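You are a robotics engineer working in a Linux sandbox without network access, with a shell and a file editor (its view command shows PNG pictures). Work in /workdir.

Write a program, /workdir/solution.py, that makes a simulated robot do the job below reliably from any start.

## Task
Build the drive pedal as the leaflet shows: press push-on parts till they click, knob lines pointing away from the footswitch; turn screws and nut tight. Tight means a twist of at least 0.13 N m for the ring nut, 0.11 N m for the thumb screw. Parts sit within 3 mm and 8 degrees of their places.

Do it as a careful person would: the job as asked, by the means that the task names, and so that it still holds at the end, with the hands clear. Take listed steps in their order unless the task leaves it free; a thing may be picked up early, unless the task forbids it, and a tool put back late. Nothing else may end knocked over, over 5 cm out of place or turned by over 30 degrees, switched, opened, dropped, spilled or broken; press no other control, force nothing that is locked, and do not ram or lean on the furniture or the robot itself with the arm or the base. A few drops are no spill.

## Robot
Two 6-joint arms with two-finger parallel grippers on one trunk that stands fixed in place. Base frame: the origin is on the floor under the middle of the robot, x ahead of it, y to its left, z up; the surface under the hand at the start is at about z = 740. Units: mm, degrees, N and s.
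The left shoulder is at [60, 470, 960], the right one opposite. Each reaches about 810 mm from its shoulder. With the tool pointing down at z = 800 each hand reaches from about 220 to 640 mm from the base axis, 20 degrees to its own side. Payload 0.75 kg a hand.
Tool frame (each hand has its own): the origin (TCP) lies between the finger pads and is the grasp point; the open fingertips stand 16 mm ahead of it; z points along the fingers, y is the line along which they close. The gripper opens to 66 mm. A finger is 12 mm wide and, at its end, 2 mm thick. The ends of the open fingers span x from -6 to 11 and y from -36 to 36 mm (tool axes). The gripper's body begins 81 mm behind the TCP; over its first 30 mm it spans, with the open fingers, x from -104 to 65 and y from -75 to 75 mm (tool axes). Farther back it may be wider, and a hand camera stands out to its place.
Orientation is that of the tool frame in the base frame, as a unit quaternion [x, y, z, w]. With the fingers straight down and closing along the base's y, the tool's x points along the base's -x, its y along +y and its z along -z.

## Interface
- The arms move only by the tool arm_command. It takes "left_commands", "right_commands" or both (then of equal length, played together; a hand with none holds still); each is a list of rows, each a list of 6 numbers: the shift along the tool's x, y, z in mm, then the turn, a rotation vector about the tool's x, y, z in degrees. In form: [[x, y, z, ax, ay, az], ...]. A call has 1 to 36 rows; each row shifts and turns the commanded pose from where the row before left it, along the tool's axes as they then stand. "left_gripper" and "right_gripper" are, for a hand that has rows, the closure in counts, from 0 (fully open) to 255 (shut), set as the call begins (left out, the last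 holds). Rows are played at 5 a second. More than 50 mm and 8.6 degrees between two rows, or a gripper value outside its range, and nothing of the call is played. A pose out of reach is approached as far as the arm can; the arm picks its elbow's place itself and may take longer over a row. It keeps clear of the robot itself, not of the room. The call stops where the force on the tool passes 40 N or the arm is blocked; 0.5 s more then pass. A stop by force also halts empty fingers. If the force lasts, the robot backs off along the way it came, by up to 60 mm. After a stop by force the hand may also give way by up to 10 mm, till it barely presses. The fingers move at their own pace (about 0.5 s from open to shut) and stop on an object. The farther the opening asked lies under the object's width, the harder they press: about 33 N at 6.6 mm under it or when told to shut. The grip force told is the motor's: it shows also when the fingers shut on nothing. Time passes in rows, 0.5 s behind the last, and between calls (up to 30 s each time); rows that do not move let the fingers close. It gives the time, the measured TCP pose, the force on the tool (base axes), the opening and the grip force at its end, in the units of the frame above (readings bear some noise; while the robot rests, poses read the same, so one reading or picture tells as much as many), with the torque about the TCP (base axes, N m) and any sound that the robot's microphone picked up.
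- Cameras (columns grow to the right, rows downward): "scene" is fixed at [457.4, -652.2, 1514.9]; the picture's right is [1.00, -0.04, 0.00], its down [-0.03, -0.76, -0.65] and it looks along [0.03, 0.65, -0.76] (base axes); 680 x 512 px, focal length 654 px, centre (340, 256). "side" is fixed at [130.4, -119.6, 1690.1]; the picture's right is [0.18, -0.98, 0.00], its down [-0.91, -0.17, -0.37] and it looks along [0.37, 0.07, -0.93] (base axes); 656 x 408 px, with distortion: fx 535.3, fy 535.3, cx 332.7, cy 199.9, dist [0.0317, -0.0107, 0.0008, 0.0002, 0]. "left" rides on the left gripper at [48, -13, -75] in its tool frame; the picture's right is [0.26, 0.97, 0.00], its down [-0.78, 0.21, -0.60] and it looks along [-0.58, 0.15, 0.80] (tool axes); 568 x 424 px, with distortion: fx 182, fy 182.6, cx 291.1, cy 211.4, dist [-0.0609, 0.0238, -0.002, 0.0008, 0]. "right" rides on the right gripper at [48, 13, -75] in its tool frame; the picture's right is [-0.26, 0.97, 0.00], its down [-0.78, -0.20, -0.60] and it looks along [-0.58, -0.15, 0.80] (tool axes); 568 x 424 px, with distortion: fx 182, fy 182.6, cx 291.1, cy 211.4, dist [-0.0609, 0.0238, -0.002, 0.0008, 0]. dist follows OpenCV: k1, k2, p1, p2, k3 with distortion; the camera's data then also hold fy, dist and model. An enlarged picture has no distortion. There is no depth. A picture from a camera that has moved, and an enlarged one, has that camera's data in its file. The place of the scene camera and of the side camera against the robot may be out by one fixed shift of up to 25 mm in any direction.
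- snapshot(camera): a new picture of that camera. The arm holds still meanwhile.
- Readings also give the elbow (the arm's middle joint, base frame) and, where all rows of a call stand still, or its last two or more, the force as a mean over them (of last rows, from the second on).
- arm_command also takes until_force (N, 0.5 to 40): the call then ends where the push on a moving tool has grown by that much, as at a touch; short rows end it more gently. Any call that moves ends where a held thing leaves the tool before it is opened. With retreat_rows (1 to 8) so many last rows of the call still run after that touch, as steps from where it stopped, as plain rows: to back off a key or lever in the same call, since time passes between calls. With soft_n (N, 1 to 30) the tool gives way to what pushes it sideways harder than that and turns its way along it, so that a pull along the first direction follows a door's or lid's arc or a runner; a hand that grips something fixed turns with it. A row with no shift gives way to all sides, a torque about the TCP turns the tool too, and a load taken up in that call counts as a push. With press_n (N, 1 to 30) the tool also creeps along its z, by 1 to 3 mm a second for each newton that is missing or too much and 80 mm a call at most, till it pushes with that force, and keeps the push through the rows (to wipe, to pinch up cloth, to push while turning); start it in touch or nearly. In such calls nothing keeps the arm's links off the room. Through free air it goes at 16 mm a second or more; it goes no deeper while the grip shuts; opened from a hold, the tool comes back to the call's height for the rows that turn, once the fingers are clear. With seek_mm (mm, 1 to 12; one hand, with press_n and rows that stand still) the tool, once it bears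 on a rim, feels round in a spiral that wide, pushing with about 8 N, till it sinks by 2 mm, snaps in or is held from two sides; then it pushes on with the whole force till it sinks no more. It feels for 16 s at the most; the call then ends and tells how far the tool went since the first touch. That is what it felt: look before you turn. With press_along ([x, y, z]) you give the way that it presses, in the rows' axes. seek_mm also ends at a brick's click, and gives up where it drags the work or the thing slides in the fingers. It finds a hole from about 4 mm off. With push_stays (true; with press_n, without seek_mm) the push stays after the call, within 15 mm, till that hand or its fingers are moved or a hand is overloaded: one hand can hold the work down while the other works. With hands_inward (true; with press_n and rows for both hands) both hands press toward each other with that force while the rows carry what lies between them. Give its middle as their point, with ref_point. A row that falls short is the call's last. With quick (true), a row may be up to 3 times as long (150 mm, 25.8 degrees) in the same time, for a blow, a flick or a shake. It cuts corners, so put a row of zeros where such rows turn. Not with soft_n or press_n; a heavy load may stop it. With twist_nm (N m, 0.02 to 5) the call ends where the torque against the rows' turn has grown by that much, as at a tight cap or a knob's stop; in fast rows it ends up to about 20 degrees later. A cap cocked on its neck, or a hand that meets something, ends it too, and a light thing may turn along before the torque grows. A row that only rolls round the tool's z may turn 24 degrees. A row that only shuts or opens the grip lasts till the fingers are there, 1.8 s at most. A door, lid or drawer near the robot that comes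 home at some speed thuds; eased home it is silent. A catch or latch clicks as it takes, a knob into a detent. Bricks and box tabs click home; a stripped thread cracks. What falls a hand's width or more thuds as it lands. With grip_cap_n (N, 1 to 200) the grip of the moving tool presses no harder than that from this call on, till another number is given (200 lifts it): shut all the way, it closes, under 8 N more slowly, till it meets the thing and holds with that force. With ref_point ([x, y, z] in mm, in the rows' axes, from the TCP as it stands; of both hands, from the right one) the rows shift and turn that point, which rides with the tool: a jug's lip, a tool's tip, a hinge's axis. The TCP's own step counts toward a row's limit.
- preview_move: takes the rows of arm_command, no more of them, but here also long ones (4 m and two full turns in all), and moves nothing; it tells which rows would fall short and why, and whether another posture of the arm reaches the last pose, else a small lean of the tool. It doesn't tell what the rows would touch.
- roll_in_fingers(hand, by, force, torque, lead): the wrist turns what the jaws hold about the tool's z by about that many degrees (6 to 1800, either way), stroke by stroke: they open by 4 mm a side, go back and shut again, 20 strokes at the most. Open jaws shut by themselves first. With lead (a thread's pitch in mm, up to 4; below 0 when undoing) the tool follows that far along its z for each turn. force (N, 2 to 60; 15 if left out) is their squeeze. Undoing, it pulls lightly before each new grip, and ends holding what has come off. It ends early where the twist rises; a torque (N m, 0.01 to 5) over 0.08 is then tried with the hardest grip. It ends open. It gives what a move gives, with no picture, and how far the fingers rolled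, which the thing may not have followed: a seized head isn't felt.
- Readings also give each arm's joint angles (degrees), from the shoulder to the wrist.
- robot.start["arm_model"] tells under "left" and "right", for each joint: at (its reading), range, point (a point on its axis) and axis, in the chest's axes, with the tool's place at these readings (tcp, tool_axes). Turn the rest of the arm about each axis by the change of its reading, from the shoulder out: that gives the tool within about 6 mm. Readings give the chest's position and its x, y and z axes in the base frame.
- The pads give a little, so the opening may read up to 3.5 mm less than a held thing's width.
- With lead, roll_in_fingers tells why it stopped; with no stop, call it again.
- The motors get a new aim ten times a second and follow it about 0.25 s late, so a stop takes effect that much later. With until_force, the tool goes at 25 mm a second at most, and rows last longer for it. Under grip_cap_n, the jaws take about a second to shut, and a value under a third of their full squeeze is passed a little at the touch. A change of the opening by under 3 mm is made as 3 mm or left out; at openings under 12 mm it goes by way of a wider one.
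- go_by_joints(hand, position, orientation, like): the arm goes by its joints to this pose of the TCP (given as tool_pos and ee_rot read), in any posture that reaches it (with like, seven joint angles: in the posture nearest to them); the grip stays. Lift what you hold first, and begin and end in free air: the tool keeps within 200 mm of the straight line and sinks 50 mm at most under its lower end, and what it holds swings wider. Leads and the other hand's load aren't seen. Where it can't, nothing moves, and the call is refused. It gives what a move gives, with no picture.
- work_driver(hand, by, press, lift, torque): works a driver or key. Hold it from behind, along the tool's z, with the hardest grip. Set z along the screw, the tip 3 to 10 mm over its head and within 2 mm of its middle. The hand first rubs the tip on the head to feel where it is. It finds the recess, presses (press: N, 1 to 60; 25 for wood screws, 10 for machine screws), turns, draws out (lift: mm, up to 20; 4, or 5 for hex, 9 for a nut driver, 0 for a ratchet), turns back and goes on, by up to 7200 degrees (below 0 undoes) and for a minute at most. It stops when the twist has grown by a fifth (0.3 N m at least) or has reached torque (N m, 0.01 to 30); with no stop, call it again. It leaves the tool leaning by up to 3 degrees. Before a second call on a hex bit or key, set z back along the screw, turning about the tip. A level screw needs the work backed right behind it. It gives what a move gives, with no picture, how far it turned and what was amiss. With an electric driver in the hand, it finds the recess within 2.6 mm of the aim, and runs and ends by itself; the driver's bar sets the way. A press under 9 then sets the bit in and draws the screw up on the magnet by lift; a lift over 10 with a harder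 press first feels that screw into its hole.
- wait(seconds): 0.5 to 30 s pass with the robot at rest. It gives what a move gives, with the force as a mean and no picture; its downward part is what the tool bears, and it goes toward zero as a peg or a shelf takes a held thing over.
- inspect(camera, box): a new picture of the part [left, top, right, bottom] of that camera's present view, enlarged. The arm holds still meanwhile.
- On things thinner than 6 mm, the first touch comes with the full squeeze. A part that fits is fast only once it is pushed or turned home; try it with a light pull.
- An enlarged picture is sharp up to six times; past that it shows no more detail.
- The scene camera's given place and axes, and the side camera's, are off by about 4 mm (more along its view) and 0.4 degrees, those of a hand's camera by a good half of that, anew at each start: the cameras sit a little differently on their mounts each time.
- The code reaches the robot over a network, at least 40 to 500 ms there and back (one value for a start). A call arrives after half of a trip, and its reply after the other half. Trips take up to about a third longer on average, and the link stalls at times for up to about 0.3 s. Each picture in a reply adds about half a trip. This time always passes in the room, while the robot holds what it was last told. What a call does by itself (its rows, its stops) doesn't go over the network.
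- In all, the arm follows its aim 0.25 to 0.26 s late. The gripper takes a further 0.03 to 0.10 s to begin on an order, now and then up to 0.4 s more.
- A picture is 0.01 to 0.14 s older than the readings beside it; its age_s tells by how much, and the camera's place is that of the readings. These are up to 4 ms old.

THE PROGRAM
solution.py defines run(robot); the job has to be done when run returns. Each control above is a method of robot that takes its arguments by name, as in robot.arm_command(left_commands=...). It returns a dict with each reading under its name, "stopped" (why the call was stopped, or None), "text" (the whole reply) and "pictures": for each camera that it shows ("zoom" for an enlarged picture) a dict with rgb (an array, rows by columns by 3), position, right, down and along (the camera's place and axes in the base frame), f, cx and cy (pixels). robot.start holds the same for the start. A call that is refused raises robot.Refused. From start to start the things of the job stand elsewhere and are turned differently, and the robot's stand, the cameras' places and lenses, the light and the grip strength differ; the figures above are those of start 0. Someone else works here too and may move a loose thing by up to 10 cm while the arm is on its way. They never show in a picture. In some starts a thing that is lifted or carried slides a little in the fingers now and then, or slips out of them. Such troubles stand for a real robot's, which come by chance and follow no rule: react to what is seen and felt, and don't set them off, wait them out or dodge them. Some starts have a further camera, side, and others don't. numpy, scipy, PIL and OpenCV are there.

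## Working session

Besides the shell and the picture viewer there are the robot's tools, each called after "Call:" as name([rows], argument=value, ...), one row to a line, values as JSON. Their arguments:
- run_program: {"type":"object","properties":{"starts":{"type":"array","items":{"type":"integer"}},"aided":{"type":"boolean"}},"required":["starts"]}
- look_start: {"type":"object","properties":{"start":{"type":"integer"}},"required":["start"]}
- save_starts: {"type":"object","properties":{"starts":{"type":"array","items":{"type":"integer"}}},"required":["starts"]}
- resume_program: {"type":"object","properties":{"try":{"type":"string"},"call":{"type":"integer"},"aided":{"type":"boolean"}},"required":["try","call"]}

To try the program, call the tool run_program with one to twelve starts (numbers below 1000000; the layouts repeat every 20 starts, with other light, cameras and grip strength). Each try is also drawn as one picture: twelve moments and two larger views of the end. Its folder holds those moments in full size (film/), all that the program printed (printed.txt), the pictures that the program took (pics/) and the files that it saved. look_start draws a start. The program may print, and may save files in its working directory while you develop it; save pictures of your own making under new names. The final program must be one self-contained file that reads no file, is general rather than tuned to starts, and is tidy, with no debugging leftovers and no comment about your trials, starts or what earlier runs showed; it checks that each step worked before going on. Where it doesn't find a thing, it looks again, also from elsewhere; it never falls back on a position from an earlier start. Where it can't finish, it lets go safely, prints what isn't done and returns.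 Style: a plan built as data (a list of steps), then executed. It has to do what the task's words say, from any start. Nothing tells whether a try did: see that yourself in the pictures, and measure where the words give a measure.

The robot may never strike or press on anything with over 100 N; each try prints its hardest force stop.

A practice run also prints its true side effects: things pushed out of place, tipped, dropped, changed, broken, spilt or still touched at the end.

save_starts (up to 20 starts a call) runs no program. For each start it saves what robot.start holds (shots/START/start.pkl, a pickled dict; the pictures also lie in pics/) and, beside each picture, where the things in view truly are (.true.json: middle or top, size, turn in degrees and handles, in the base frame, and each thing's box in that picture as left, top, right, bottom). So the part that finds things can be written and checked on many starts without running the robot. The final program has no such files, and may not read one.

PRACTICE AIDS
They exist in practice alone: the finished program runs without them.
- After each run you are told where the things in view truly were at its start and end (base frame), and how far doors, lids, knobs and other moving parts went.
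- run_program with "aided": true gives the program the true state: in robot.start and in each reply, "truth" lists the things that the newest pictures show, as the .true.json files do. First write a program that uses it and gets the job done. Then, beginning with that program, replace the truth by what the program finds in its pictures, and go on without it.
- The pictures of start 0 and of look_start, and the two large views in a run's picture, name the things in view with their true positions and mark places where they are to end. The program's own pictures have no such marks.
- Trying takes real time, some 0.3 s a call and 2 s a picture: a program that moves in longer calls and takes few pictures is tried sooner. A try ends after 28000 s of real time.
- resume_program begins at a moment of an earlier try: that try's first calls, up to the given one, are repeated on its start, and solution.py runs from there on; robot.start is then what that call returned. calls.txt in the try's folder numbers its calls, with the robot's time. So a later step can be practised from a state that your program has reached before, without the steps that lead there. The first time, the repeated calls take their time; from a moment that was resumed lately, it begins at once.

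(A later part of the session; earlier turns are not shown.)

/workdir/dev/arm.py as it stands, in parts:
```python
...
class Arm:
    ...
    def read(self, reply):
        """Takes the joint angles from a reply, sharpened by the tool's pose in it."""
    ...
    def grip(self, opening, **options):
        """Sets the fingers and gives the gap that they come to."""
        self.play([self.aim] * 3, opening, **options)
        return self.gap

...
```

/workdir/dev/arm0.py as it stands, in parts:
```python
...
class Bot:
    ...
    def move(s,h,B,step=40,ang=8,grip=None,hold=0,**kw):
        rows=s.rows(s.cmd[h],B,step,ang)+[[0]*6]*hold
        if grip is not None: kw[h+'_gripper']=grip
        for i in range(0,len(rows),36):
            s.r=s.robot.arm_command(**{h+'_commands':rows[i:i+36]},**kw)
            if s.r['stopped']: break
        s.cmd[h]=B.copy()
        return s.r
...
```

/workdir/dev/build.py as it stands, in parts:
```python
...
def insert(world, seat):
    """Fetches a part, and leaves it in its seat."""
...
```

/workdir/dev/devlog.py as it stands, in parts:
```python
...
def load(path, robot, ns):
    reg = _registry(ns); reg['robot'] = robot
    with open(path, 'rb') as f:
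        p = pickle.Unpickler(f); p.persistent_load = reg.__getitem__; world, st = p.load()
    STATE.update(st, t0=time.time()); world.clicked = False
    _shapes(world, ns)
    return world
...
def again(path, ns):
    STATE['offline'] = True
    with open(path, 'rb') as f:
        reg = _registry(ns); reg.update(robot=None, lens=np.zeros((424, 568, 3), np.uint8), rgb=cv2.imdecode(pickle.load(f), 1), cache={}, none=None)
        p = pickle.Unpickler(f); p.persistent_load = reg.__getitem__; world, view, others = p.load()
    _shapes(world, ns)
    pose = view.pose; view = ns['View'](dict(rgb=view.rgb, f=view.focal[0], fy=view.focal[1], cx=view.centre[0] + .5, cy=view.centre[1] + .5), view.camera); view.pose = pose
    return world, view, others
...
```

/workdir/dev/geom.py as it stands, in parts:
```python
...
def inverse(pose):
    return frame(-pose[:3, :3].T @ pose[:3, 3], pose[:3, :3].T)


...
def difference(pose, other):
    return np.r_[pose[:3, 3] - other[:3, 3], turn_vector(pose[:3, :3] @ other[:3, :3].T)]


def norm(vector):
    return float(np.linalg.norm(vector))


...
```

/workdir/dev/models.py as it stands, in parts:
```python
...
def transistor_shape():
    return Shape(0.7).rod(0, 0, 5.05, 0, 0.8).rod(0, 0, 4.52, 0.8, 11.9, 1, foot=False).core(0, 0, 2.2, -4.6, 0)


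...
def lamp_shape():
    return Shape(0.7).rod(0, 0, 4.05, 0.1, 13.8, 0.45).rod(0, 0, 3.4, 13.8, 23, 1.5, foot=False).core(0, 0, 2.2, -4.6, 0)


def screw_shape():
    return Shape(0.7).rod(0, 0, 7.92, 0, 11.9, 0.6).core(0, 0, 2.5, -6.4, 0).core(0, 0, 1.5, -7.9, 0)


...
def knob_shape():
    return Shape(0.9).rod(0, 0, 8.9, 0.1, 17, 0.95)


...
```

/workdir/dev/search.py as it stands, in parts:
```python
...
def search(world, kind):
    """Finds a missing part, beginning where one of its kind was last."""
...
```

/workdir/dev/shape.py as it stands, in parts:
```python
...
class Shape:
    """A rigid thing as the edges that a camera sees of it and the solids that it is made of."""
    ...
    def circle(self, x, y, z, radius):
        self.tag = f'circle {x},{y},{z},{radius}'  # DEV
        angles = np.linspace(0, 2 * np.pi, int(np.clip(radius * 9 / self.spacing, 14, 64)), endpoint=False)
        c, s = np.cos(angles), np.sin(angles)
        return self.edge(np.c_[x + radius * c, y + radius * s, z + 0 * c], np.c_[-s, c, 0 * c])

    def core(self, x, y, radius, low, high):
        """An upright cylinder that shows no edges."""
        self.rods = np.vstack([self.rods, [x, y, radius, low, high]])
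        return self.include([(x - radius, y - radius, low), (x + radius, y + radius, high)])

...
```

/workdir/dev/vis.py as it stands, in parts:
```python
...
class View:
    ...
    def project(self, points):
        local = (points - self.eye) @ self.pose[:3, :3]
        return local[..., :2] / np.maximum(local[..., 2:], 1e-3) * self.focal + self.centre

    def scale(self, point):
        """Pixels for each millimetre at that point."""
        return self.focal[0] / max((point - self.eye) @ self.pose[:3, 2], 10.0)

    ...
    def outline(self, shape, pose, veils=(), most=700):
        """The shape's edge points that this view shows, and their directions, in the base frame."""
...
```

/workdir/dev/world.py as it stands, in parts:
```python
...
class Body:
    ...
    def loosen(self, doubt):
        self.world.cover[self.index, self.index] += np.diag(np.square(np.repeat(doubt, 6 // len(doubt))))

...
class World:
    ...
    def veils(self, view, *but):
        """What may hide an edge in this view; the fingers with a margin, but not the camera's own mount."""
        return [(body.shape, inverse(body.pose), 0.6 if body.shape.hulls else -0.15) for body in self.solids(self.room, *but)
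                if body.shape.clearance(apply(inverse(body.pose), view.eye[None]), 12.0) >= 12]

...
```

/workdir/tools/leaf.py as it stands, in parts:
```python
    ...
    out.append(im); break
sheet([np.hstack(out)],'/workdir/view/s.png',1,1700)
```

```bash
cd /workdir && cat dev/motion.py; cat /tmp/t6.py; cat tools/l.sh
```

```text
from arm import *  # DEV


# ---------------------------------------------------------------- moving among the things

CRUISE = 840.0
SIGHT = unit((-0.17, 0, 1))
STANCES = np.array([rz(way) @ ry(180 - lean) @ rz(roll + way) for lean in (0, 15, 30, 45, 60)
                    for way in range(0, 360, 30 if lean else 360) for roll in range(0, 360, 30)])


@functools.cache
def finger_skin():
    points = []
    for depth in np.r_[np.arange(0, 24, 1.5), np.arange(24, 97, 4)]:
        corners = finger_corners(min(depth, 68), 1) + 0.02 * depth * np.array([(-1, 0, 0), (1, 0, 0), (1, 1, 0), (-1, 1, 0)])
        corners[:, 2] = -depth
        for a, b in zip(corners, np.roll(corners, 1, 0)):
            points += list(np.linspace(a, b, int(norm(b - a) / (1.5 + depth / 15)) + 1, endpoint=False))
    return np.array(points)


@functools.cache
def skin_of(shape, spacing, grow=0.0):
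    return shape.skin(spacing, grow)


def hand_skin(arm, gap, loaded=True):
    """Points on the fingers, the palm and what the hand holds, in the hand's frame."""
    finger = finger_skin() + EY * gap / 2
    points = [finger, finger * (1, -1, 1), skin_of(arm.hand.shape, 11, 4)]
    if loaded and arm.held:
        points.append(apply(arm.held.local, skin_of(arm.held.shape, 3)))
    return np.vstack(points)


def clearance(world, points, but=(), limit=8.0):
    """How far these points keep from all that is known to stand about."""
    low, high = points.min(0), points.max(0)
    bodies = world.standing(*but)
    middles = np.array([body.middle for body in bodies])
    for body, gap in zip(bodies, np.linalg.norm(np.maximum(np.maximum(low - middles, middles - high), 0), axis=1)):
        if gap < body.shape.reach + limit and limit > -1:
            limit = body.shape.clearance(apply(inverse(body.pose), points), limit)
    return limit


def hidden_share(arm, hand, point, size, but):
    """How much of the surroundings of a point the things hide from the camera of a hand at this pose."""
    marks = point + size * np.array([(0, 0, 0), (1, 0, 0), (-1, 0, 0), (0, 1, 0), (0, -1, 0)])
    eye, hidden = apply(hand, arm.camera.local[:3, 3]), np.zeros(len(marks), bool)
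    for body in arm.world.standing(arm.world.room, *but):
        if norm(body.middle - point) < body.shape.reach + norm(eye - point):
            back = inverse(body.pose)
            hidden |= body.shape.hides(apply(back, marks), apply(back, eye))
    return hidden.mean()


def hand_clearance(arm, pose, gap, but=(), loaded=True, limit=8.0):
    return clearance(arm.world, apply(pose, hand_skin(arm, gap, loaded)), but, limit)


def sweep(start, end):
    return [start + (end - start) * share for share in eased(np.abs((end - start) * PACE).max(), 8.0)]


def hoisted(arm, q, skin, inward=0.0):
    """The posture with the hand raised as far as it must be to pass over the things."""
    pose = arm.pose_at(q)
    lack = max(CRUISE - apply(pose, skin)[:, 2].min(), 0)
    for back in np.arange(inward, inward + 60, 3) if lack or inward else ():
        raised = arm.postures(shifted(pose, lack * EZ + back * unit((arm.shoulder - pose[:3, 3]) * (1, 1, 0))))
        if raised[2] > LOWEST[2] - 6:
            return np.clip(q + wrap(raised - q), LOWEST - 4, HIGHEST + 4)
    return q


def ways_to(arm, goal, gap):
    """Ways to the goal as three legs of postures: direct, then over the things, then also nearer to the shoulder."""
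    end, skin = arm.postures(goal), hand_skin(arm, gap)
    yield [], sweep(arm.q, end), []
    for inward in (0, 50, 110):
        with contextlib.suppress(Trouble):
            up, over = hoisted(arm, arm.q, skin), hoisted(arm, end, skin)
            stops = [up, hoisted(arm, up, skin, inward), hoisted(arm, over, skin, inward), over]
            across = [hoisted(arm, q, skin) for a, b in zip(stops, stops[1:]) for q in sweep(a, b)]
            yield arm.straight(arm.pose_at(up), 25), across, arm.straight(goal, 18, arm.pose_at(over))


def travel(arm, goal, opening=None):
    """Takes the hand to the goal by the first way that is free."""
    if not leeway(arm.postures(goal)) > -4:
        raise Trouble('a place is out of reach')
    if arm.astray:
        arm.regain()
    arm.refresh(2500)
    gap, best = max(arm.gap, opening or 0), (-np.inf, None)
    for up, across, down in ways_to(arm, goal, gap):
        stops = np.array([*([arm.q] + up)[-1:], *across])
        probes = np.vstack([stops[-1], *np.linspace(stops[:-1], stops[1:], 3, endpoint=False)])
        room = min(hand_clearance(arm, arm.pose_at(q), gap, limit=12) for q in probes)
        if room > best[0] + 1:
            best = room, up + across + down
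        if room >= 11:
            break
    if best[0] < 1:
        raise Trouble('there is no free way')
    arm.follow(best[1] or [arm.q], opening)


def rest_pose(arm):
    return frame(arm.shoulder * (1, 0.93, 0) + (270, 0, 900), ry(180))


def retire(arm):
    if norm(arm.pose[:3, 3] - rest_pose(arm)[:3, 3]) > 25:
        travel(arm, rest_pose(arm))


def effort(arm, q):
    """How unwelcome postures are: far from the present one, near a limit or near full stretch."""
    return (np.abs((q - arm.q) * PACE).max(-1) / 100 + np.maximum(10 - leeway(q), 0) / 5
            + np.maximum(45 - q[..., 2], 0) / 15)


def viewpoint(arm, point, distance, way=-EZ, unlike=(), but=(), size=6.0):
    """A hand pose whose camera sees the point freely, about along the given way and not along the unlike ones."""
    rays, choices = STANCES @ SIGHT, []
    for stretch in (1, 1.25, 1.6):
        poses = np.tile(np.eye(4), (len(STANCES), 1, 1))
        poses[:, :3, :3] = STANCES
        poses[:, :3, 3] = point - stretch * distance * rays - STANCES @ arm.camera.local[:3, 3]
        q = arm.postures(poses)
        cost = effort(arm, q) + np.arccos((rays @ unit(way)).clip(-1, 1)) / DEG / 15 + 5 * (stretch - 1)
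        for other in unlike:
            cost += np.maximum(35 - np.arccos((rays @ unit(other)).clip(-1, 1)) / DEG, 0) / 4
        choices += [(cost[k], poses[k]) for k in np.flatnonzero((leeway(q) > 2) & (poses[:, 2, 3] > MAT_TOP + 38))]
    best = (np.inf, None)
    for cost, pose in sorted(choices, key=lambda choice: choice[0])[:150]:
        if cost < best[0] and hand_clearance(arm, pose, arm.gap, limit=17) >= 16:
            best = min(best, (cost + 6 * hidden_share(arm, pose, point, size, but), pose), key=lambda choice: choice[0])
    return best


def behold(arms, point, distance, radius, **wishes):
    """Brings the handiest camera to the point and takes a picture."""
    choices = [(*viewpoint(arm, point, distance, **wishes), arm) for arm in arms]
    _, pose, arm = min(choices, key=lambda choice: choice[0] + (norm(choice[2].pose[:3, 3] - rest_pose(choice[2])[:3, 3]) < 25))
    if pose is None:
        raise Trouble('a place cannot be looked at')
    make_room(arm)
    travel(arm, pose)
    return arm.look(point, radius)


def make_room(arm):
    for other in arm.world.arms:
        if other is not arm:
            retire(other)
import sys,os,time; sys.path.insert(0,'/workdir/dev'); os.chdir('/tmp')
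import build as M, devlog, grasp
from build import *
w,view,others=devlog.again('/workdir/runs/042_start69/k0183.pkl',vars(M))
arm=w.arms[1]
grasp.look_at=lambda a,p: view
check_hold(arm); print(difference(arm.held.local, inverse(arm.move.grip.pose)))
old=arm.move
try: choose_end(arm, twins(arm.held.kind, arm.move.end)); print('end', arm.move.cost, holding_at(arm,arm.move.end)[:3,2])
except Trouble as e: print(e)
arm.move=old; t=time.time()
choose_end(arm, *zip(*[(twin, cost) for pose, cost in stopovers(arm.held) for twin in twins(arm.held.kind, pose)]))
print('aside', arm.move.cost, arm.move.end[:3,2], arm.move.end[:3,3], holding_at(arm,arm.move.end)[:3,2], time.time()-t)
w=devlog.load(f'/workdir/runs/042_start61/p1.state',None,vars(M))
grasp.pin_down=lambda p:p; grasp.take=lambda p,m: print('take',p.name,m.cost,m.end[:3,3]); grasp.set_down=lambda a: None
for p in w.parts:
    if p.known and p.name in('knob','cap'):
        try: free_up(p)
        except Trouble as e: print(e)
#!/bin/bash
# l.sh run from to [width] [exclude regex]
grep -v -E "${5:-\] v[0-9]|in hand}" /workdir/runs/$1/log.txt | awk -F'[c ]' -v a=$2 -v b=$3 '$2>=a && $2<=b' | sed -E 's/ t[0-9]+ r[0-9]+ u[0-9]+//; s/ +/ /g' | cut -c1-${4:-125}
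```

```bash
cd /workdir && grep -n -E "screw:" runs/045_start80/log.txt | head -40 | cut -c1-150; sed -n 75,164p dev/shape.py | grep -n "def " ; grep -n "def " dev/vis.py
```

```text
525:[c745 t1723 r2152 u186] v195 r mat:0.82/1.2 screw:0.67/1.9 chi 4
526:[c747 t1732 r2158 u186] v196 r mat:0.65/0.5 screw:0.67/0.8 chi 7
529:[c749 t1737 r2162 u187] v197 r mat:0.79/0.1 screw:0.47/0.2 chi 1
532:[c756 t1750 r2173 u188] v198 r mat:0.77/0.1 screw:0.55/0.4 chi 1
535:[c758 t1758 r2181 u189] v199 r shell:0.75/1.0 screw:0.50/0.3 chi 5
540:[c762 t1764 r2189 u190] v201 r shell:0.70/0.9 screw:0.61/0.4 chi 4
545:[c769 t1786 r2267 u192] v203 r shell:0.80/0.5 board:0.61/0.6 screw:0.71/0.1 chi 5
4:    def hull(self, corners):
9:    def outline(self, eye):
23:    def sketch(self, viewpoint, count=72):
31:    def skin(self, spacing, grow=0.0):
43:    def top_at(self, x, y):
49:    def hides(self, points, eye, grow=-0.15):
77:    def clearance(self, points, limit):
6:def camera_pose(picture):
14:    def __init__(self, picture, camera):
23:    def eye(self):
26:    def project(self, points):
30:    def scale(self, point):
34:    def rays(self, pixels):
38:    def on_level(self, pixels, z):
42:    def inside(self, pixels, margin=4):
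45:    def normals(self, points, tangents):
51:    def slopes(self, points, normals, pivot):
58:    def smooth(self, blur):
63:    def sample(self, pixels, blur):
68:    def lookup(self, pixels):
73:    def ridges(self):
86:    def edge_scores(self, pixels, normals, spread):
99:    def edges_near(self, pixels, normals, reach):
116:    def open_to(self, points, veils):
123:    def outline(self, shape, pose, veils=(), most=700):
134:def match(offsets, places, strengths, sigma):
146:    def __init__(self, view, items, step):
160:def rough_step(view, outlines, cover):
183:def fit_outlines(view, items, cover, search=True):
```

```bash
cd /workdir && sed -n 99,203p dev/vis.py; cat > /tmp/t7.py <<'E'
import sys,os,time; sys.path.insert(0,'/workdir/dev'); os.chdir('/tmp')
import build as M, devlog, grasp
from build import *
ims=[]
for f in sys.argv[1:]:
    w,view,others=devlog.again(f,vars(M))
    part=others[0]
    sh=w.fit(view,[part])
    c=view.project(part.middle); s=view.scale(part.middle); r=int(s*(part.shape.reach+4))
    im=np.ascontiguousarray(view.rgb[...,::-1]); big=cv2.resize(im,None,fx=2,fy=2,interpolation=cv2.INTER_CUBIC); raw=big.copy()
    for u in view.project(view.outline(part.shape,part.pose,w.veils(view,part),1500)[0]): cv2.circle(big,(int(2*u[0]+.5),int(2*u[1]+.5)),1,(0,255,0),-1)
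    def crop(i): return cv2.resize(cv2.getRectSubPix(i,(4*r,4*r),(2*c[0],2*c[1])),(380,380))
    a=crop(big); cv2.putText(a,f'{sh.get(part,0):.2f}',(5,20),0,.6,(0,255,255),2)
    ims.append(np.vstack([crop(raw),a]))
cv2.imwrite('/workdir/view/s.png',np.hstack(ims))
E
python3 /tmp/t7.py /workdir/runs/045_start80/k019{7,8,9}.pkl /workdir/runs/042_start69/k0183.pkl
```

```text
    def edges_near(self, pixels, normals, reach):
        """Along each normal, the places and strengths of the clearest edges; soft ones, as of a gleam, count little."""
        steps = np.arange(-reach - 4, reach + 5)
        line = pixels[:, None] + steps[None, :, None] * normals[:, None]
        aside = np.c_[normals[:, 1], -normals[:, 0]][:, None] * 2
        rows = [self.sample(line + k * aside, 0.7) for k in (-1, 0, 1)]
        profile = sum(rows) / 3
        slope = np.linalg.norm(profile[:, 2:] - profile[:, :-2], axis=2)
        cross = np.linalg.norm(rows[2] - rows[0], axis=2)[:, 4:-4] / 2
        before, here, after = slope[:, 2:-4], slope[:, 3:-3], slope[:, 4:-2]
        peak = (here > before) & (here >= after) & (cross < 0.7 * here + 1) & self.inside(line[:, 4:-4], 1)
        places = steps[4:-4] + 0.5 * (before - after) / np.minimum(before - 2 * here + after, -1e-6)
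        sharp = np.where(peak, here - np.minimum(slope[:, :-6], slope[:, 6:]), 0).clip(0)
        strength = sharp ** 2 / (sharp ** 2 + (here - sharp) ** 2 + (1.5 + 1.3 * self.grain) ** 2)
        best = np.argsort(-strength, axis=1)[:, :5]
        return np.take_along_axis(places, best, 1), np.take_along_axis(strength, best, 1)

    def open_to(self, points, veils):
        """Which of the points are in the picture and hidden by none of the veils (shape, pose, growth)."""
        keep = self.inside(self.project(points))
        for shape, back, grow in veils:
            keep[keep] = ~shape.hides(apply(back, points[keep]), apply(back, self.eye), grow)
        return keep

    def outline(self, shape, pose, veils=(), most=700):
        """The shape's edge points that this view shows, and their directions, in the base frame."""
        points, tangents = shape.outline(apply(inverse(pose), self.eye))
        points = apply(pose, points)
        keep = np.flatnonzero(self.open_to(points, veils))
        if len(keep) > most:
            keep = keep[np.linspace(0, len(keep) - 1, most).astype(int)]
        self.keep = shape.seen[keep]  # DEV
        return points[keep], tangents[keep] @ pose[:3, :3].T


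def match(offsets, places, strengths, sigma):
    """The likeliest edge for each point: its distance, its weight and how good a match it is."""
    gaps = places - offsets[:, None]
    likely = strengths * np.exp(-0.5 * (gaps / sigma) ** 2)
    best = likely.argmax(1)[:, None]
    top = np.take_along_axis(likely, best, 1)[:, 0]
    return np.take_along_axis(gaps, best, 1)[:, 0], top * top / (likely.sum(1) + 0.05) / (top + 0.05), top


class Outlines:
    """The edges of several bodies in a view, and how they move when each body shifts and turns about its pivot."""

    def __init__(self, view, items, step):
        pixels, normals, slopes, self.owners = [], [], [], []
        for k, (shape, pose, pivot, veils) in enumerate(items):
            own = slice(6 * k, 6 * k + 6)
            points, tangents = view.outline(shape, nudged(pose, step[own], pivot), veils)
            places, across = view.normals(points, tangents)
            moves = np.zeros((len(points), 2, len(step)))
            for axis in range(2):
                moves[:, axis, own] = view.slopes(points, np.tile(np.eye(2)[axis], (len(points), 1)), pivot + step[own][:3])
            pixels.append(places), normals.append(across), slopes.append(moves), self.owners.append(np.full(len(points), k))
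        self.pixels, self.normals, self.moves, self.owners = map(np.concatenate, (pixels, normals, slopes, self.owners))
        self.slopes = (self.moves * self.normals[:, :, None]).sum(1)


def rough_step(view, outlines, cover):
    """The motion, out of those that the covariance allows, that best lays the outlines on edges."""
    chosen = np.linspace(0, len(outlines.pixels) - 1, min(len(outlines.pixels), 220)).astype(int)
    pixels, normals = outlines.pixels[chosen].astype(np.float32), outlines.normals[chosen]
    values, vectors = np.linalg.eigh(cover)
    root = vectors * np.sqrt(values.clip(0))
    _, sizes, ways = np.linalg.svd(outlines.slopes[chosen] @ root / math.sqrt(len(chosen)), full_matrices=False)
    doubt = norm(sizes)
    if doubt < 1.3:
        return np.zeros(len(cover)), doubt
    sizes = sizes[:max((sizes > 0.5).sum(), 2)]
    root = root @ ways[:len(sizes)].T
    moves = (outlines.moves[chosen] @ root).reshape(-1, len(sizes)).T.astype(np.float32)
    random = np.random.default_rng(0)
    tries = 1.25 * random.normal(size=(int(np.clip(300 * doubt, 600, 9000)), len(sizes)))
    for spread in np.geomspace(max(doubt / 4, 2), 1.5, 5 if doubt < 6 else 8):
        moved = pixels + (tries.astype(np.float32) @ moves).reshape(len(tries), -1, 2)
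        scores = view.edge_scores(moved, normals, spread).mean(1) - 0.003 * (tries ** 2).sum(1)
        best = tries[np.argsort(-scores)[:40]]
        tries = np.vstack([best, np.repeat(best, 20, 0) + random.normal(size=(800, len(sizes))) * np.minimum(0.55 * spread / sizes, 0.5)])
    return root @ best[0], doubt


def fit_outlines(view, items, cover, search=True):
    """Moves shapes onto the picture's edges: the motions, what is learnt of them, and the shares that matched."""
    step, doubt = np.zeros(len(cover)), 6.0
    outlines = Outlines(view, items, step)
    if search and len(outlines.pixels):
        step, doubt = rough_step(view, outlines, cover)
    for reach in (9, 5, 4) if doubt > 1.3 else (5, 4):
        start = step
        if step.any():
            outlines = Outlines(view, items, step)
        if len(outlines.pixels) < 12:
            return step, 0 * cover, np.zeros(len(items))
        slopes = outlines.slopes
        places, strengths = view.edges_near(outlines.pixels, outlines.normals, reach)
        for sigma in np.geomspace(reach / 2.5, max(reach / 5, 0.9), 4):
            gaps, weights, matched = match(slopes @ (step - start), places, strengths, sigma)
            weights = weights / 2
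            learnt = slopes.T @ (slopes * weights[:, None])
            step = cover @ np.linalg.solve(np.eye(len(step)) + learnt @ cover, slopes.T @ (weights * (gaps + slopes @ step)))
    counts = np.bincount(outlines.owners, minlength=len(items))
    return step, learnt, np.bincount(outlines.owners, matched, len(items)) / np.maximum(counts, 10)
```

View /workdir/view/s.png

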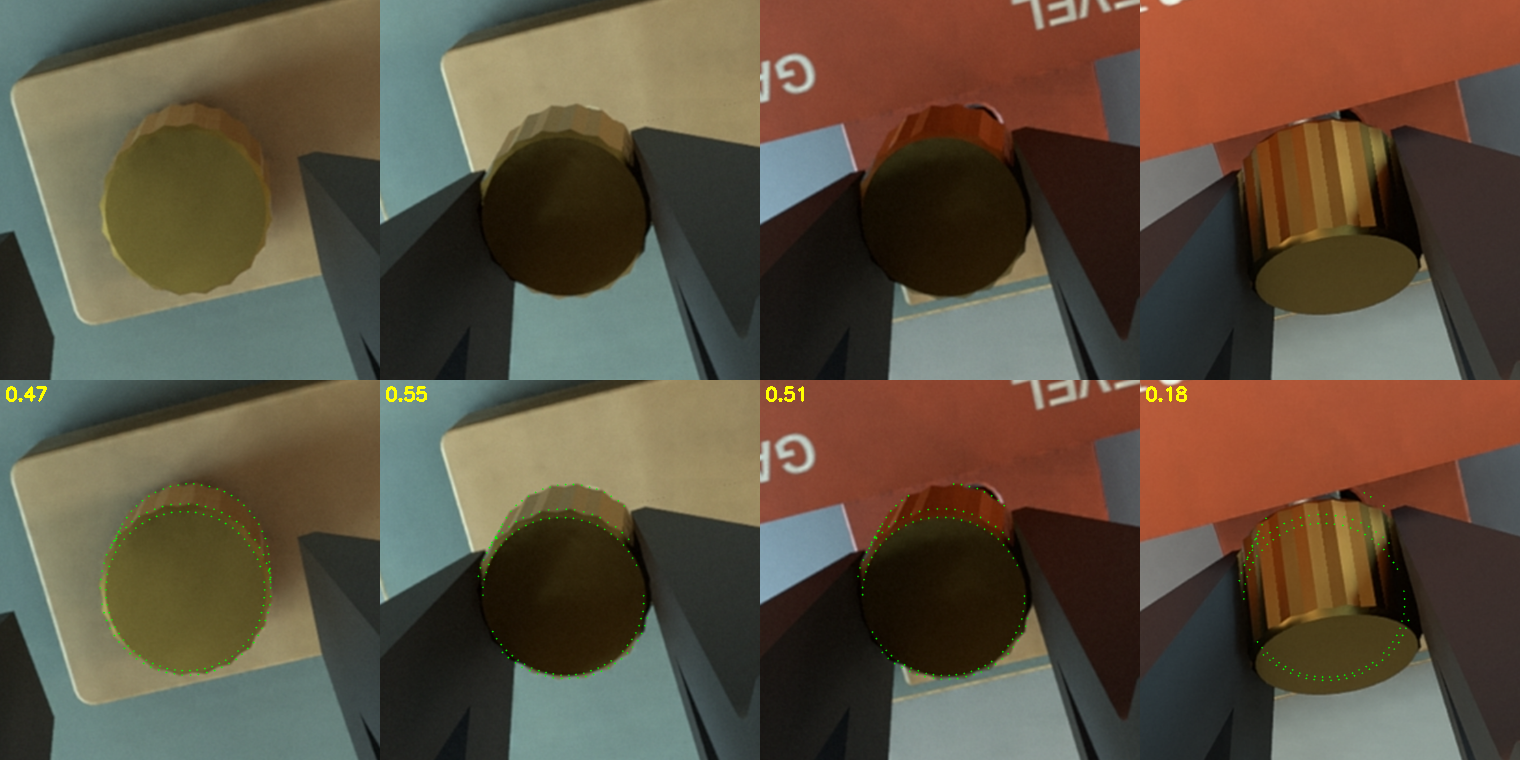

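```bash
cd /workdir && cat > /tmp/held.py <<'E'
import re,glob,os,pickle
out=[]
for d in sorted(glob.glob('/workdir/runs/04[2-5]_*')):
    if not os.path.exists(d+'/log.txt'): continue
    L=open(d+'/log.txt').read().splitlines()
    held=None
    for i,l in enumerate(L):
        m=re.search(r'\] take (\w+( capacitor)?)',l)
        if m: held=m.group(1)
        m=re.search(r'\] v(\d+) [lr] (.*)',l)
        if m and i+1<len(L) and re.search(r'\] (in hand|slip search|line )|has slipped',L[i+1]) and held:
            prev=L[i-1]
            if 'slip search' in prev: continue
            if '] line ' in L[i+1] and not (i+2<len(L) and 'in hand' in L[i+2]): continue
            f=f'{d}/k{int(m.group(1)):04d}.pkl'
            s=re.search(held+r':([\d.]+)',m.group(2))
            if os.path.exists(f): out.append((f,held,float(s.group(1)) if s else -1))
pickle.dump(out,open('/tmp/held.pkl','wb'))
import collections,numpy as np
by=collections.defaultdict(list)
for f,h,s in out: by[h].append(s)
for h,v in by.items():
    v=np.array(v); g=v[v>=0]
    print(h,len(v),'missing',(v<0).sum(),np.percentile(g,[0,2,10,50,90]).round(2),'<.65:',(g<.65).sum())
E
python3 /tmp/held.py; ls runs | tail -30 | tr '\n' ' '; df -h /workdir | tail -1
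```

```text
battery 128 missing 0 [0.56 0.59 0.63 0.72 0.82] <.65: 23
cap 60 missing 0 [0.46 0.52 0.72 0.89 0.93] <.65: 4
board 82 missing 0 [0.52 0.54 0.6  0.67 0.72] <.65: 24
shell 100 missing 0 [0.71 0.74 0.76 0.89 0.93] <.65: 0
screw 304 missing 25 [0.44 0.46 0.49 0.55 0.75] <.65: 223
washer 36 missing 0 [0.68 0.71 0.73 0.8  0.86] <.65: 0
nut 27 missing 0 [0.64 0.65 0.7  0.74 0.77] <.65: 1
knob 226 missing 1 [0.47 0.53 0.57 0.64 0.69] <.65: 126
transistor 297 missing 1 [0.5  0.55 0.59 0.7  0.8 ] <.65: 69
lamp 75 missing 0 [0.49 0.53 0.57 0.66 0.73] <.65: 30
yellow capacitor 53 missing 0 [0.54 0.68 0.73 0.76 0.82] <.65: 1
blue capacitor 71 missing 0 [0.5  0.61 0.7  0.82 0.86] <.65: 3
041_start53 042_start60 042_start61 042_start62 042_start63 042_start64 042_start65 042_start66 042_start67 042_start68 042_start69 042_start70 042_start71 043_start0 044_start0 044_start1 044_start2 045_start72 045_start73 045_start74 045_start75 045_start76 045_start77 045_start78 045_start79 045_start80 045_start81 045_start82 045_start83 046_start74 /dev/vda        252G   11G   71G  14% /
```

```bash
cd /workdir && cat > /tmp/t8.py <<'E'
import sys,os,time,pickle; sys.path.insert(0,'/workdir/dev'); os.chdir('/tmp')
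import build as M, devlog, grasp
from build import *
data=[d for d in pickle.load(open('/tmp/held.pkl','rb')) if d[1]=='screw' and d[2]>0][::3]
def cores(s): return s.core(0,0,2.5,-6.4,0).core(0,0,1.5,-7.9,0)
V={'now':screw_shape(),
 'no lower':cores(Shape(0.7).rod(0,0,7.92,0,11.3,top=False).circle(0,0,11.9,7.32).core(0,0,7.32,0,11.9)),
 'r7.4':cores(Shape(0.7).rod(0,0,7.92,0,11.3,top=False).circle(0,0,11.9,7.42).core(0,0,7.32,0,11.9)),
 'r7.2':cores(Shape(0.7).rod(0,0,7.92,0,11.3,top=False).circle(0,0,11.9,7.22).core(0,0,7.32,0,11.9)),
 'R7.8':cores(Shape(0.7).rod(0,0,7.8,0,11.3,top=False).circle(0,0,11.9,7.32).core(0,0,7.32,0,11.9)),
 'foot bevel':cores(Shape(0.7).rod(0,0,7.92,0.6,11.3,top=False).circle(0,0,11.9,7.32).core(0,0,7.32,0,11.9)),
 }
res={k:[] for k in V}
for f,h,s in data:
    for k,sh in V.items():
        w,view,others=devlog.again(f,vars(M)); part=others[0]
        arm=[a for a in w.arms if a.held is part]
        if not arm: break
        sl=difference(part.local,inverse(arm[0].move.grip.pose))
        if norm(sl[3:])>10: break
        part.shape=sh; part.loosen([.1,.02,.3,.1,.5,.1])
        x=w.fit(view,[part]).get(part,0)
        sl=difference(part.local,inverse(arm[0].move.grip.pose))
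        res[k].append((x,*sl))
for k,v in res.items():
    v=np.array(v); print(k,len(v),np.percentile(v[:,0],[0,5,25,50,90]).round(2),'slip mean',v[:,1:].mean(0).round(2),'sd',v[:,1:].std(0).round(2))
E
time python3 /tmp/t8.py
```

```text
now 84 [0.45 0.47 0.52 0.56 0.78] slip mean [ 0.   -0.03  0.22  0.1   0.33  0.11] sd [0.77 0.09 0.63 0.27 0.94 0.26]
no lower 84 [0.66 0.71 0.75 0.79 0.86] slip mean [ 0.03 -0.02  0.14  0.12  0.26  0.12] sd [0.76 0.09 0.67 0.25 0.95 0.26]
r7.4 84 [0.64 0.7  0.77 0.8  0.86] slip mean [-0.03 -0.03  0.23  0.09  0.16  0.11] sd [0.76 0.09 0.63 0.25 0.88 0.26]
r7.2 84 [0.65 0.69 0.73 0.78 0.87] slip mean [ 0.08 -0.02  0.04  0.13  0.34  0.13] sd [0.75 0.09 0.69 0.24 1.17 0.26]
R7.8 84 [0.65 0.7  0.75 0.79 0.86] slip mean [ 0.05 -0.02  0.09  0.14  0.2   0.12] sd [0.78 0.09 0.68 0.27 0.74 0.29]
foot bevel 84 [0.63 0.68 0.76 0.8  0.87] slip mean [ 0.07 -0.01  0.03  0.04  0.08  0.08] sd [0.81 0.1  0.62 0.23 0.96 0.25]
real	0m47.636s
user	1m10.567s
sys	0m1.949s
```

```bash
cd /workdir && cat > /tmp/t8.py <<'E'
import sys,os,time,pickle; sys.path.insert(0,'/workdir/dev'); os.chdir('/tmp')
import build as M, devlog, grasp
from build import *
ALL=pickle.load(open('/tmp/held.pkl','rb'))
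def wires(s): return s.core(0,0,2.2,-4.6,0)
VV={'knob':{'now':knob_shape(),
  'small':Shape(0.9).rod(0,0,8.83,0.1,17,0.95),
  'no lower':Shape(0.9).rod(0,0,8.83,0.1,16.05,top=False).circle(0,0,17,7.9).core(0,0,7.9,0,17),
  'no lower 8.05':Shape(0.9).rod(0,0,8.83,0.1,16.05,top=False).circle(0,0,17,8.05).core(0,0,7.9,0,17),
  'no upper':Shape(0.9).rod(0,0,8.83,0.1,16.05).core(0,0,7.9,0,17)},
 'lamp':{'now':lamp_shape(),
  'big':wires(Shape(0.7).rod(0,0,4.15,0.1,13.8,0.45).rod(0,0,3.5,13.8,23,1.5,foot=False)),
  'no lower':wires(Shape(0.7).rod(0,0,4.15,0.1,13.8,0.45).rod(0,0,3.5,13.8,21.5,foot=False,top=False).circle(0,0,23,2).core(0,0,2,14,23)),
  'no upper':wires(Shape(0.7).rod(0,0,4.15,0.1,13.8,0.45).rod(0,0,3.5,13.8,21.5,foot=False).core(0,0,2,14,23)),
  'one shoulder':wires(Shape(0.7).rod(0,0,4.12,0.1,13.6).rod(0,0,3.5,13.6,23,1.5,foot=False))},
 'transistor':{'now':transistor_shape(),
  'big':wires(Shape(0.7).rod(0,0,5.1,0,0.8).rod(0,0,4.57,0.8,11.9,1,foot=False)),
  'one flange':wires(Shape(0.7).rod(0,0,5.1,0,0.8,top=False).rod(0,0,4.57,0.8,11.9,1,foot=False))}}
for name,V in VV.items():
  data=[d for d in ALL if d[1]==name and d[2]>0]; data=data[::max(len(data)//60,1)]
  res={k:[] for k in V}
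  for f,h,s in data:
    for k,sh in V.items():
        w,view,others=devlog.again(f,vars(M)); part=others[0]
        arm=[a for a in w.arms if a.held is part]
        if not arm: break
        sl=difference(part.local,inverse(arm[0].move.grip.pose))
        if norm(sl[3:])>10: break
        part.shape=sh; part.loosen([.1,.02,.4,.1,.5,.1])
        x=w.fit(view,[part]).get(part,0)
        sl=difference(part.local,inverse(arm[0].move.grip.pose))
        res[k].append((x,*sl))
  for k,v in res.items():
    v=np.array(v); print(name,k,len(v),np.percentile(v[:,0],[0,5,25,50,90]).round(2),'slip mean',v[:,1:].mean(0).round(2),'sd',v[:,[1,3,5]].std(0).round(2))
E
time python3 /tmp/t8.py; F=$(python3 -c "
import pickle
A=pickle.load(open('/tmp/held.pkl','rb'))
for n in ('knob','lamp'):
    print(*[d[0] for d in sorted([d for d in A if d[1]==n and d[2]>0],key=lambda d:d[2])[1:12:9]])
"); python3 /tmp/t7.py $F
```

```text
knob now 62 [0.49 0.55 0.6  0.64 0.69] slip mean [-0.52 -0.13  0.28  0.3  -0.82  0.19] sd [0.59 0.7  1.8 ]
knob small 62 [0.28 0.55 0.6  0.64 0.69] slip mean [-0.45 -0.13  0.12  0.35 -0.88  0.19] sd [0.58 0.71 1.56]
knob no lower 62 [0.28 0.55 0.61 0.68 0.82] slip mean [-0.45 -0.13  0.11  0.34 -0.71  0.19] sd [0.57 0.7  1.53]
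knob no lower 8.05 62 [0.49 0.52 0.57 0.67 0.8 ] slip mean [-0.47 -0.15  0.4   0.25 -0.05  0.18] sd [0.59 0.71 1.78]
knob no upper 62 [0.47 0.53 0.58 0.61 0.68] slip mean [-0.45 -0.13  0.09  0.33 -0.76  0.19] sd [0.61 0.69 2.21]
lamp now 75 [0.49 0.54 0.63 0.67 0.73] slip mean [ 0.07  0.05 -0.29  0.25 -0.92 -0.29] sd [0.52 0.77 1.94]
lamp big 75 [0.43 0.51 0.61 0.66 0.73] slip mean [-0.    0.05 -0.13  0.25 -0.78 -0.34] sd [0.52 0.77 1.83]
lamp no lower 75 [0.4  0.48 0.6  0.67 0.76] slip mean [ 0.    0.04 -0.1   0.24 -0.71 -0.32] sd [0.52 0.77 1.67]
lamp no upper 75 [0.42 0.5  0.59 0.64 0.72] slip mean [-0.    0.05 -0.12  0.24 -0.74 -0.33] sd [0.52 0.76 1.82]
lamp one shoulder 75 [0.52 0.58 0.65 0.69 0.8 ] slip mean [-0.03  0.04 -0.16  0.22 -0.29 -0.31] sd [0.52 0.85 1.96]
transistor now 74 [0.52 0.56 0.65 0.71 0.8 ] slip mean [-0.21 -0.03  0.52  0.01 -0.07 -0.01] sd [0.89 0.68 1.21]
transistor big 74 [0.52 0.56 0.65 0.71 0.81] slip mean [-0.24 -0.03  0.55  0.   -0.1  -0.01] sd [0.88 0.66 1.15]
transistor one flange 74 [0.58 0.59 0.74 0.81 0.9 ] slip mean [-0.24 -0.03  0.51  0.01  0.24 -0.02] sd [0.88 0.68 1.77]
real	1m17.020s
user	2m4.975s
sys	0m2.872s
```

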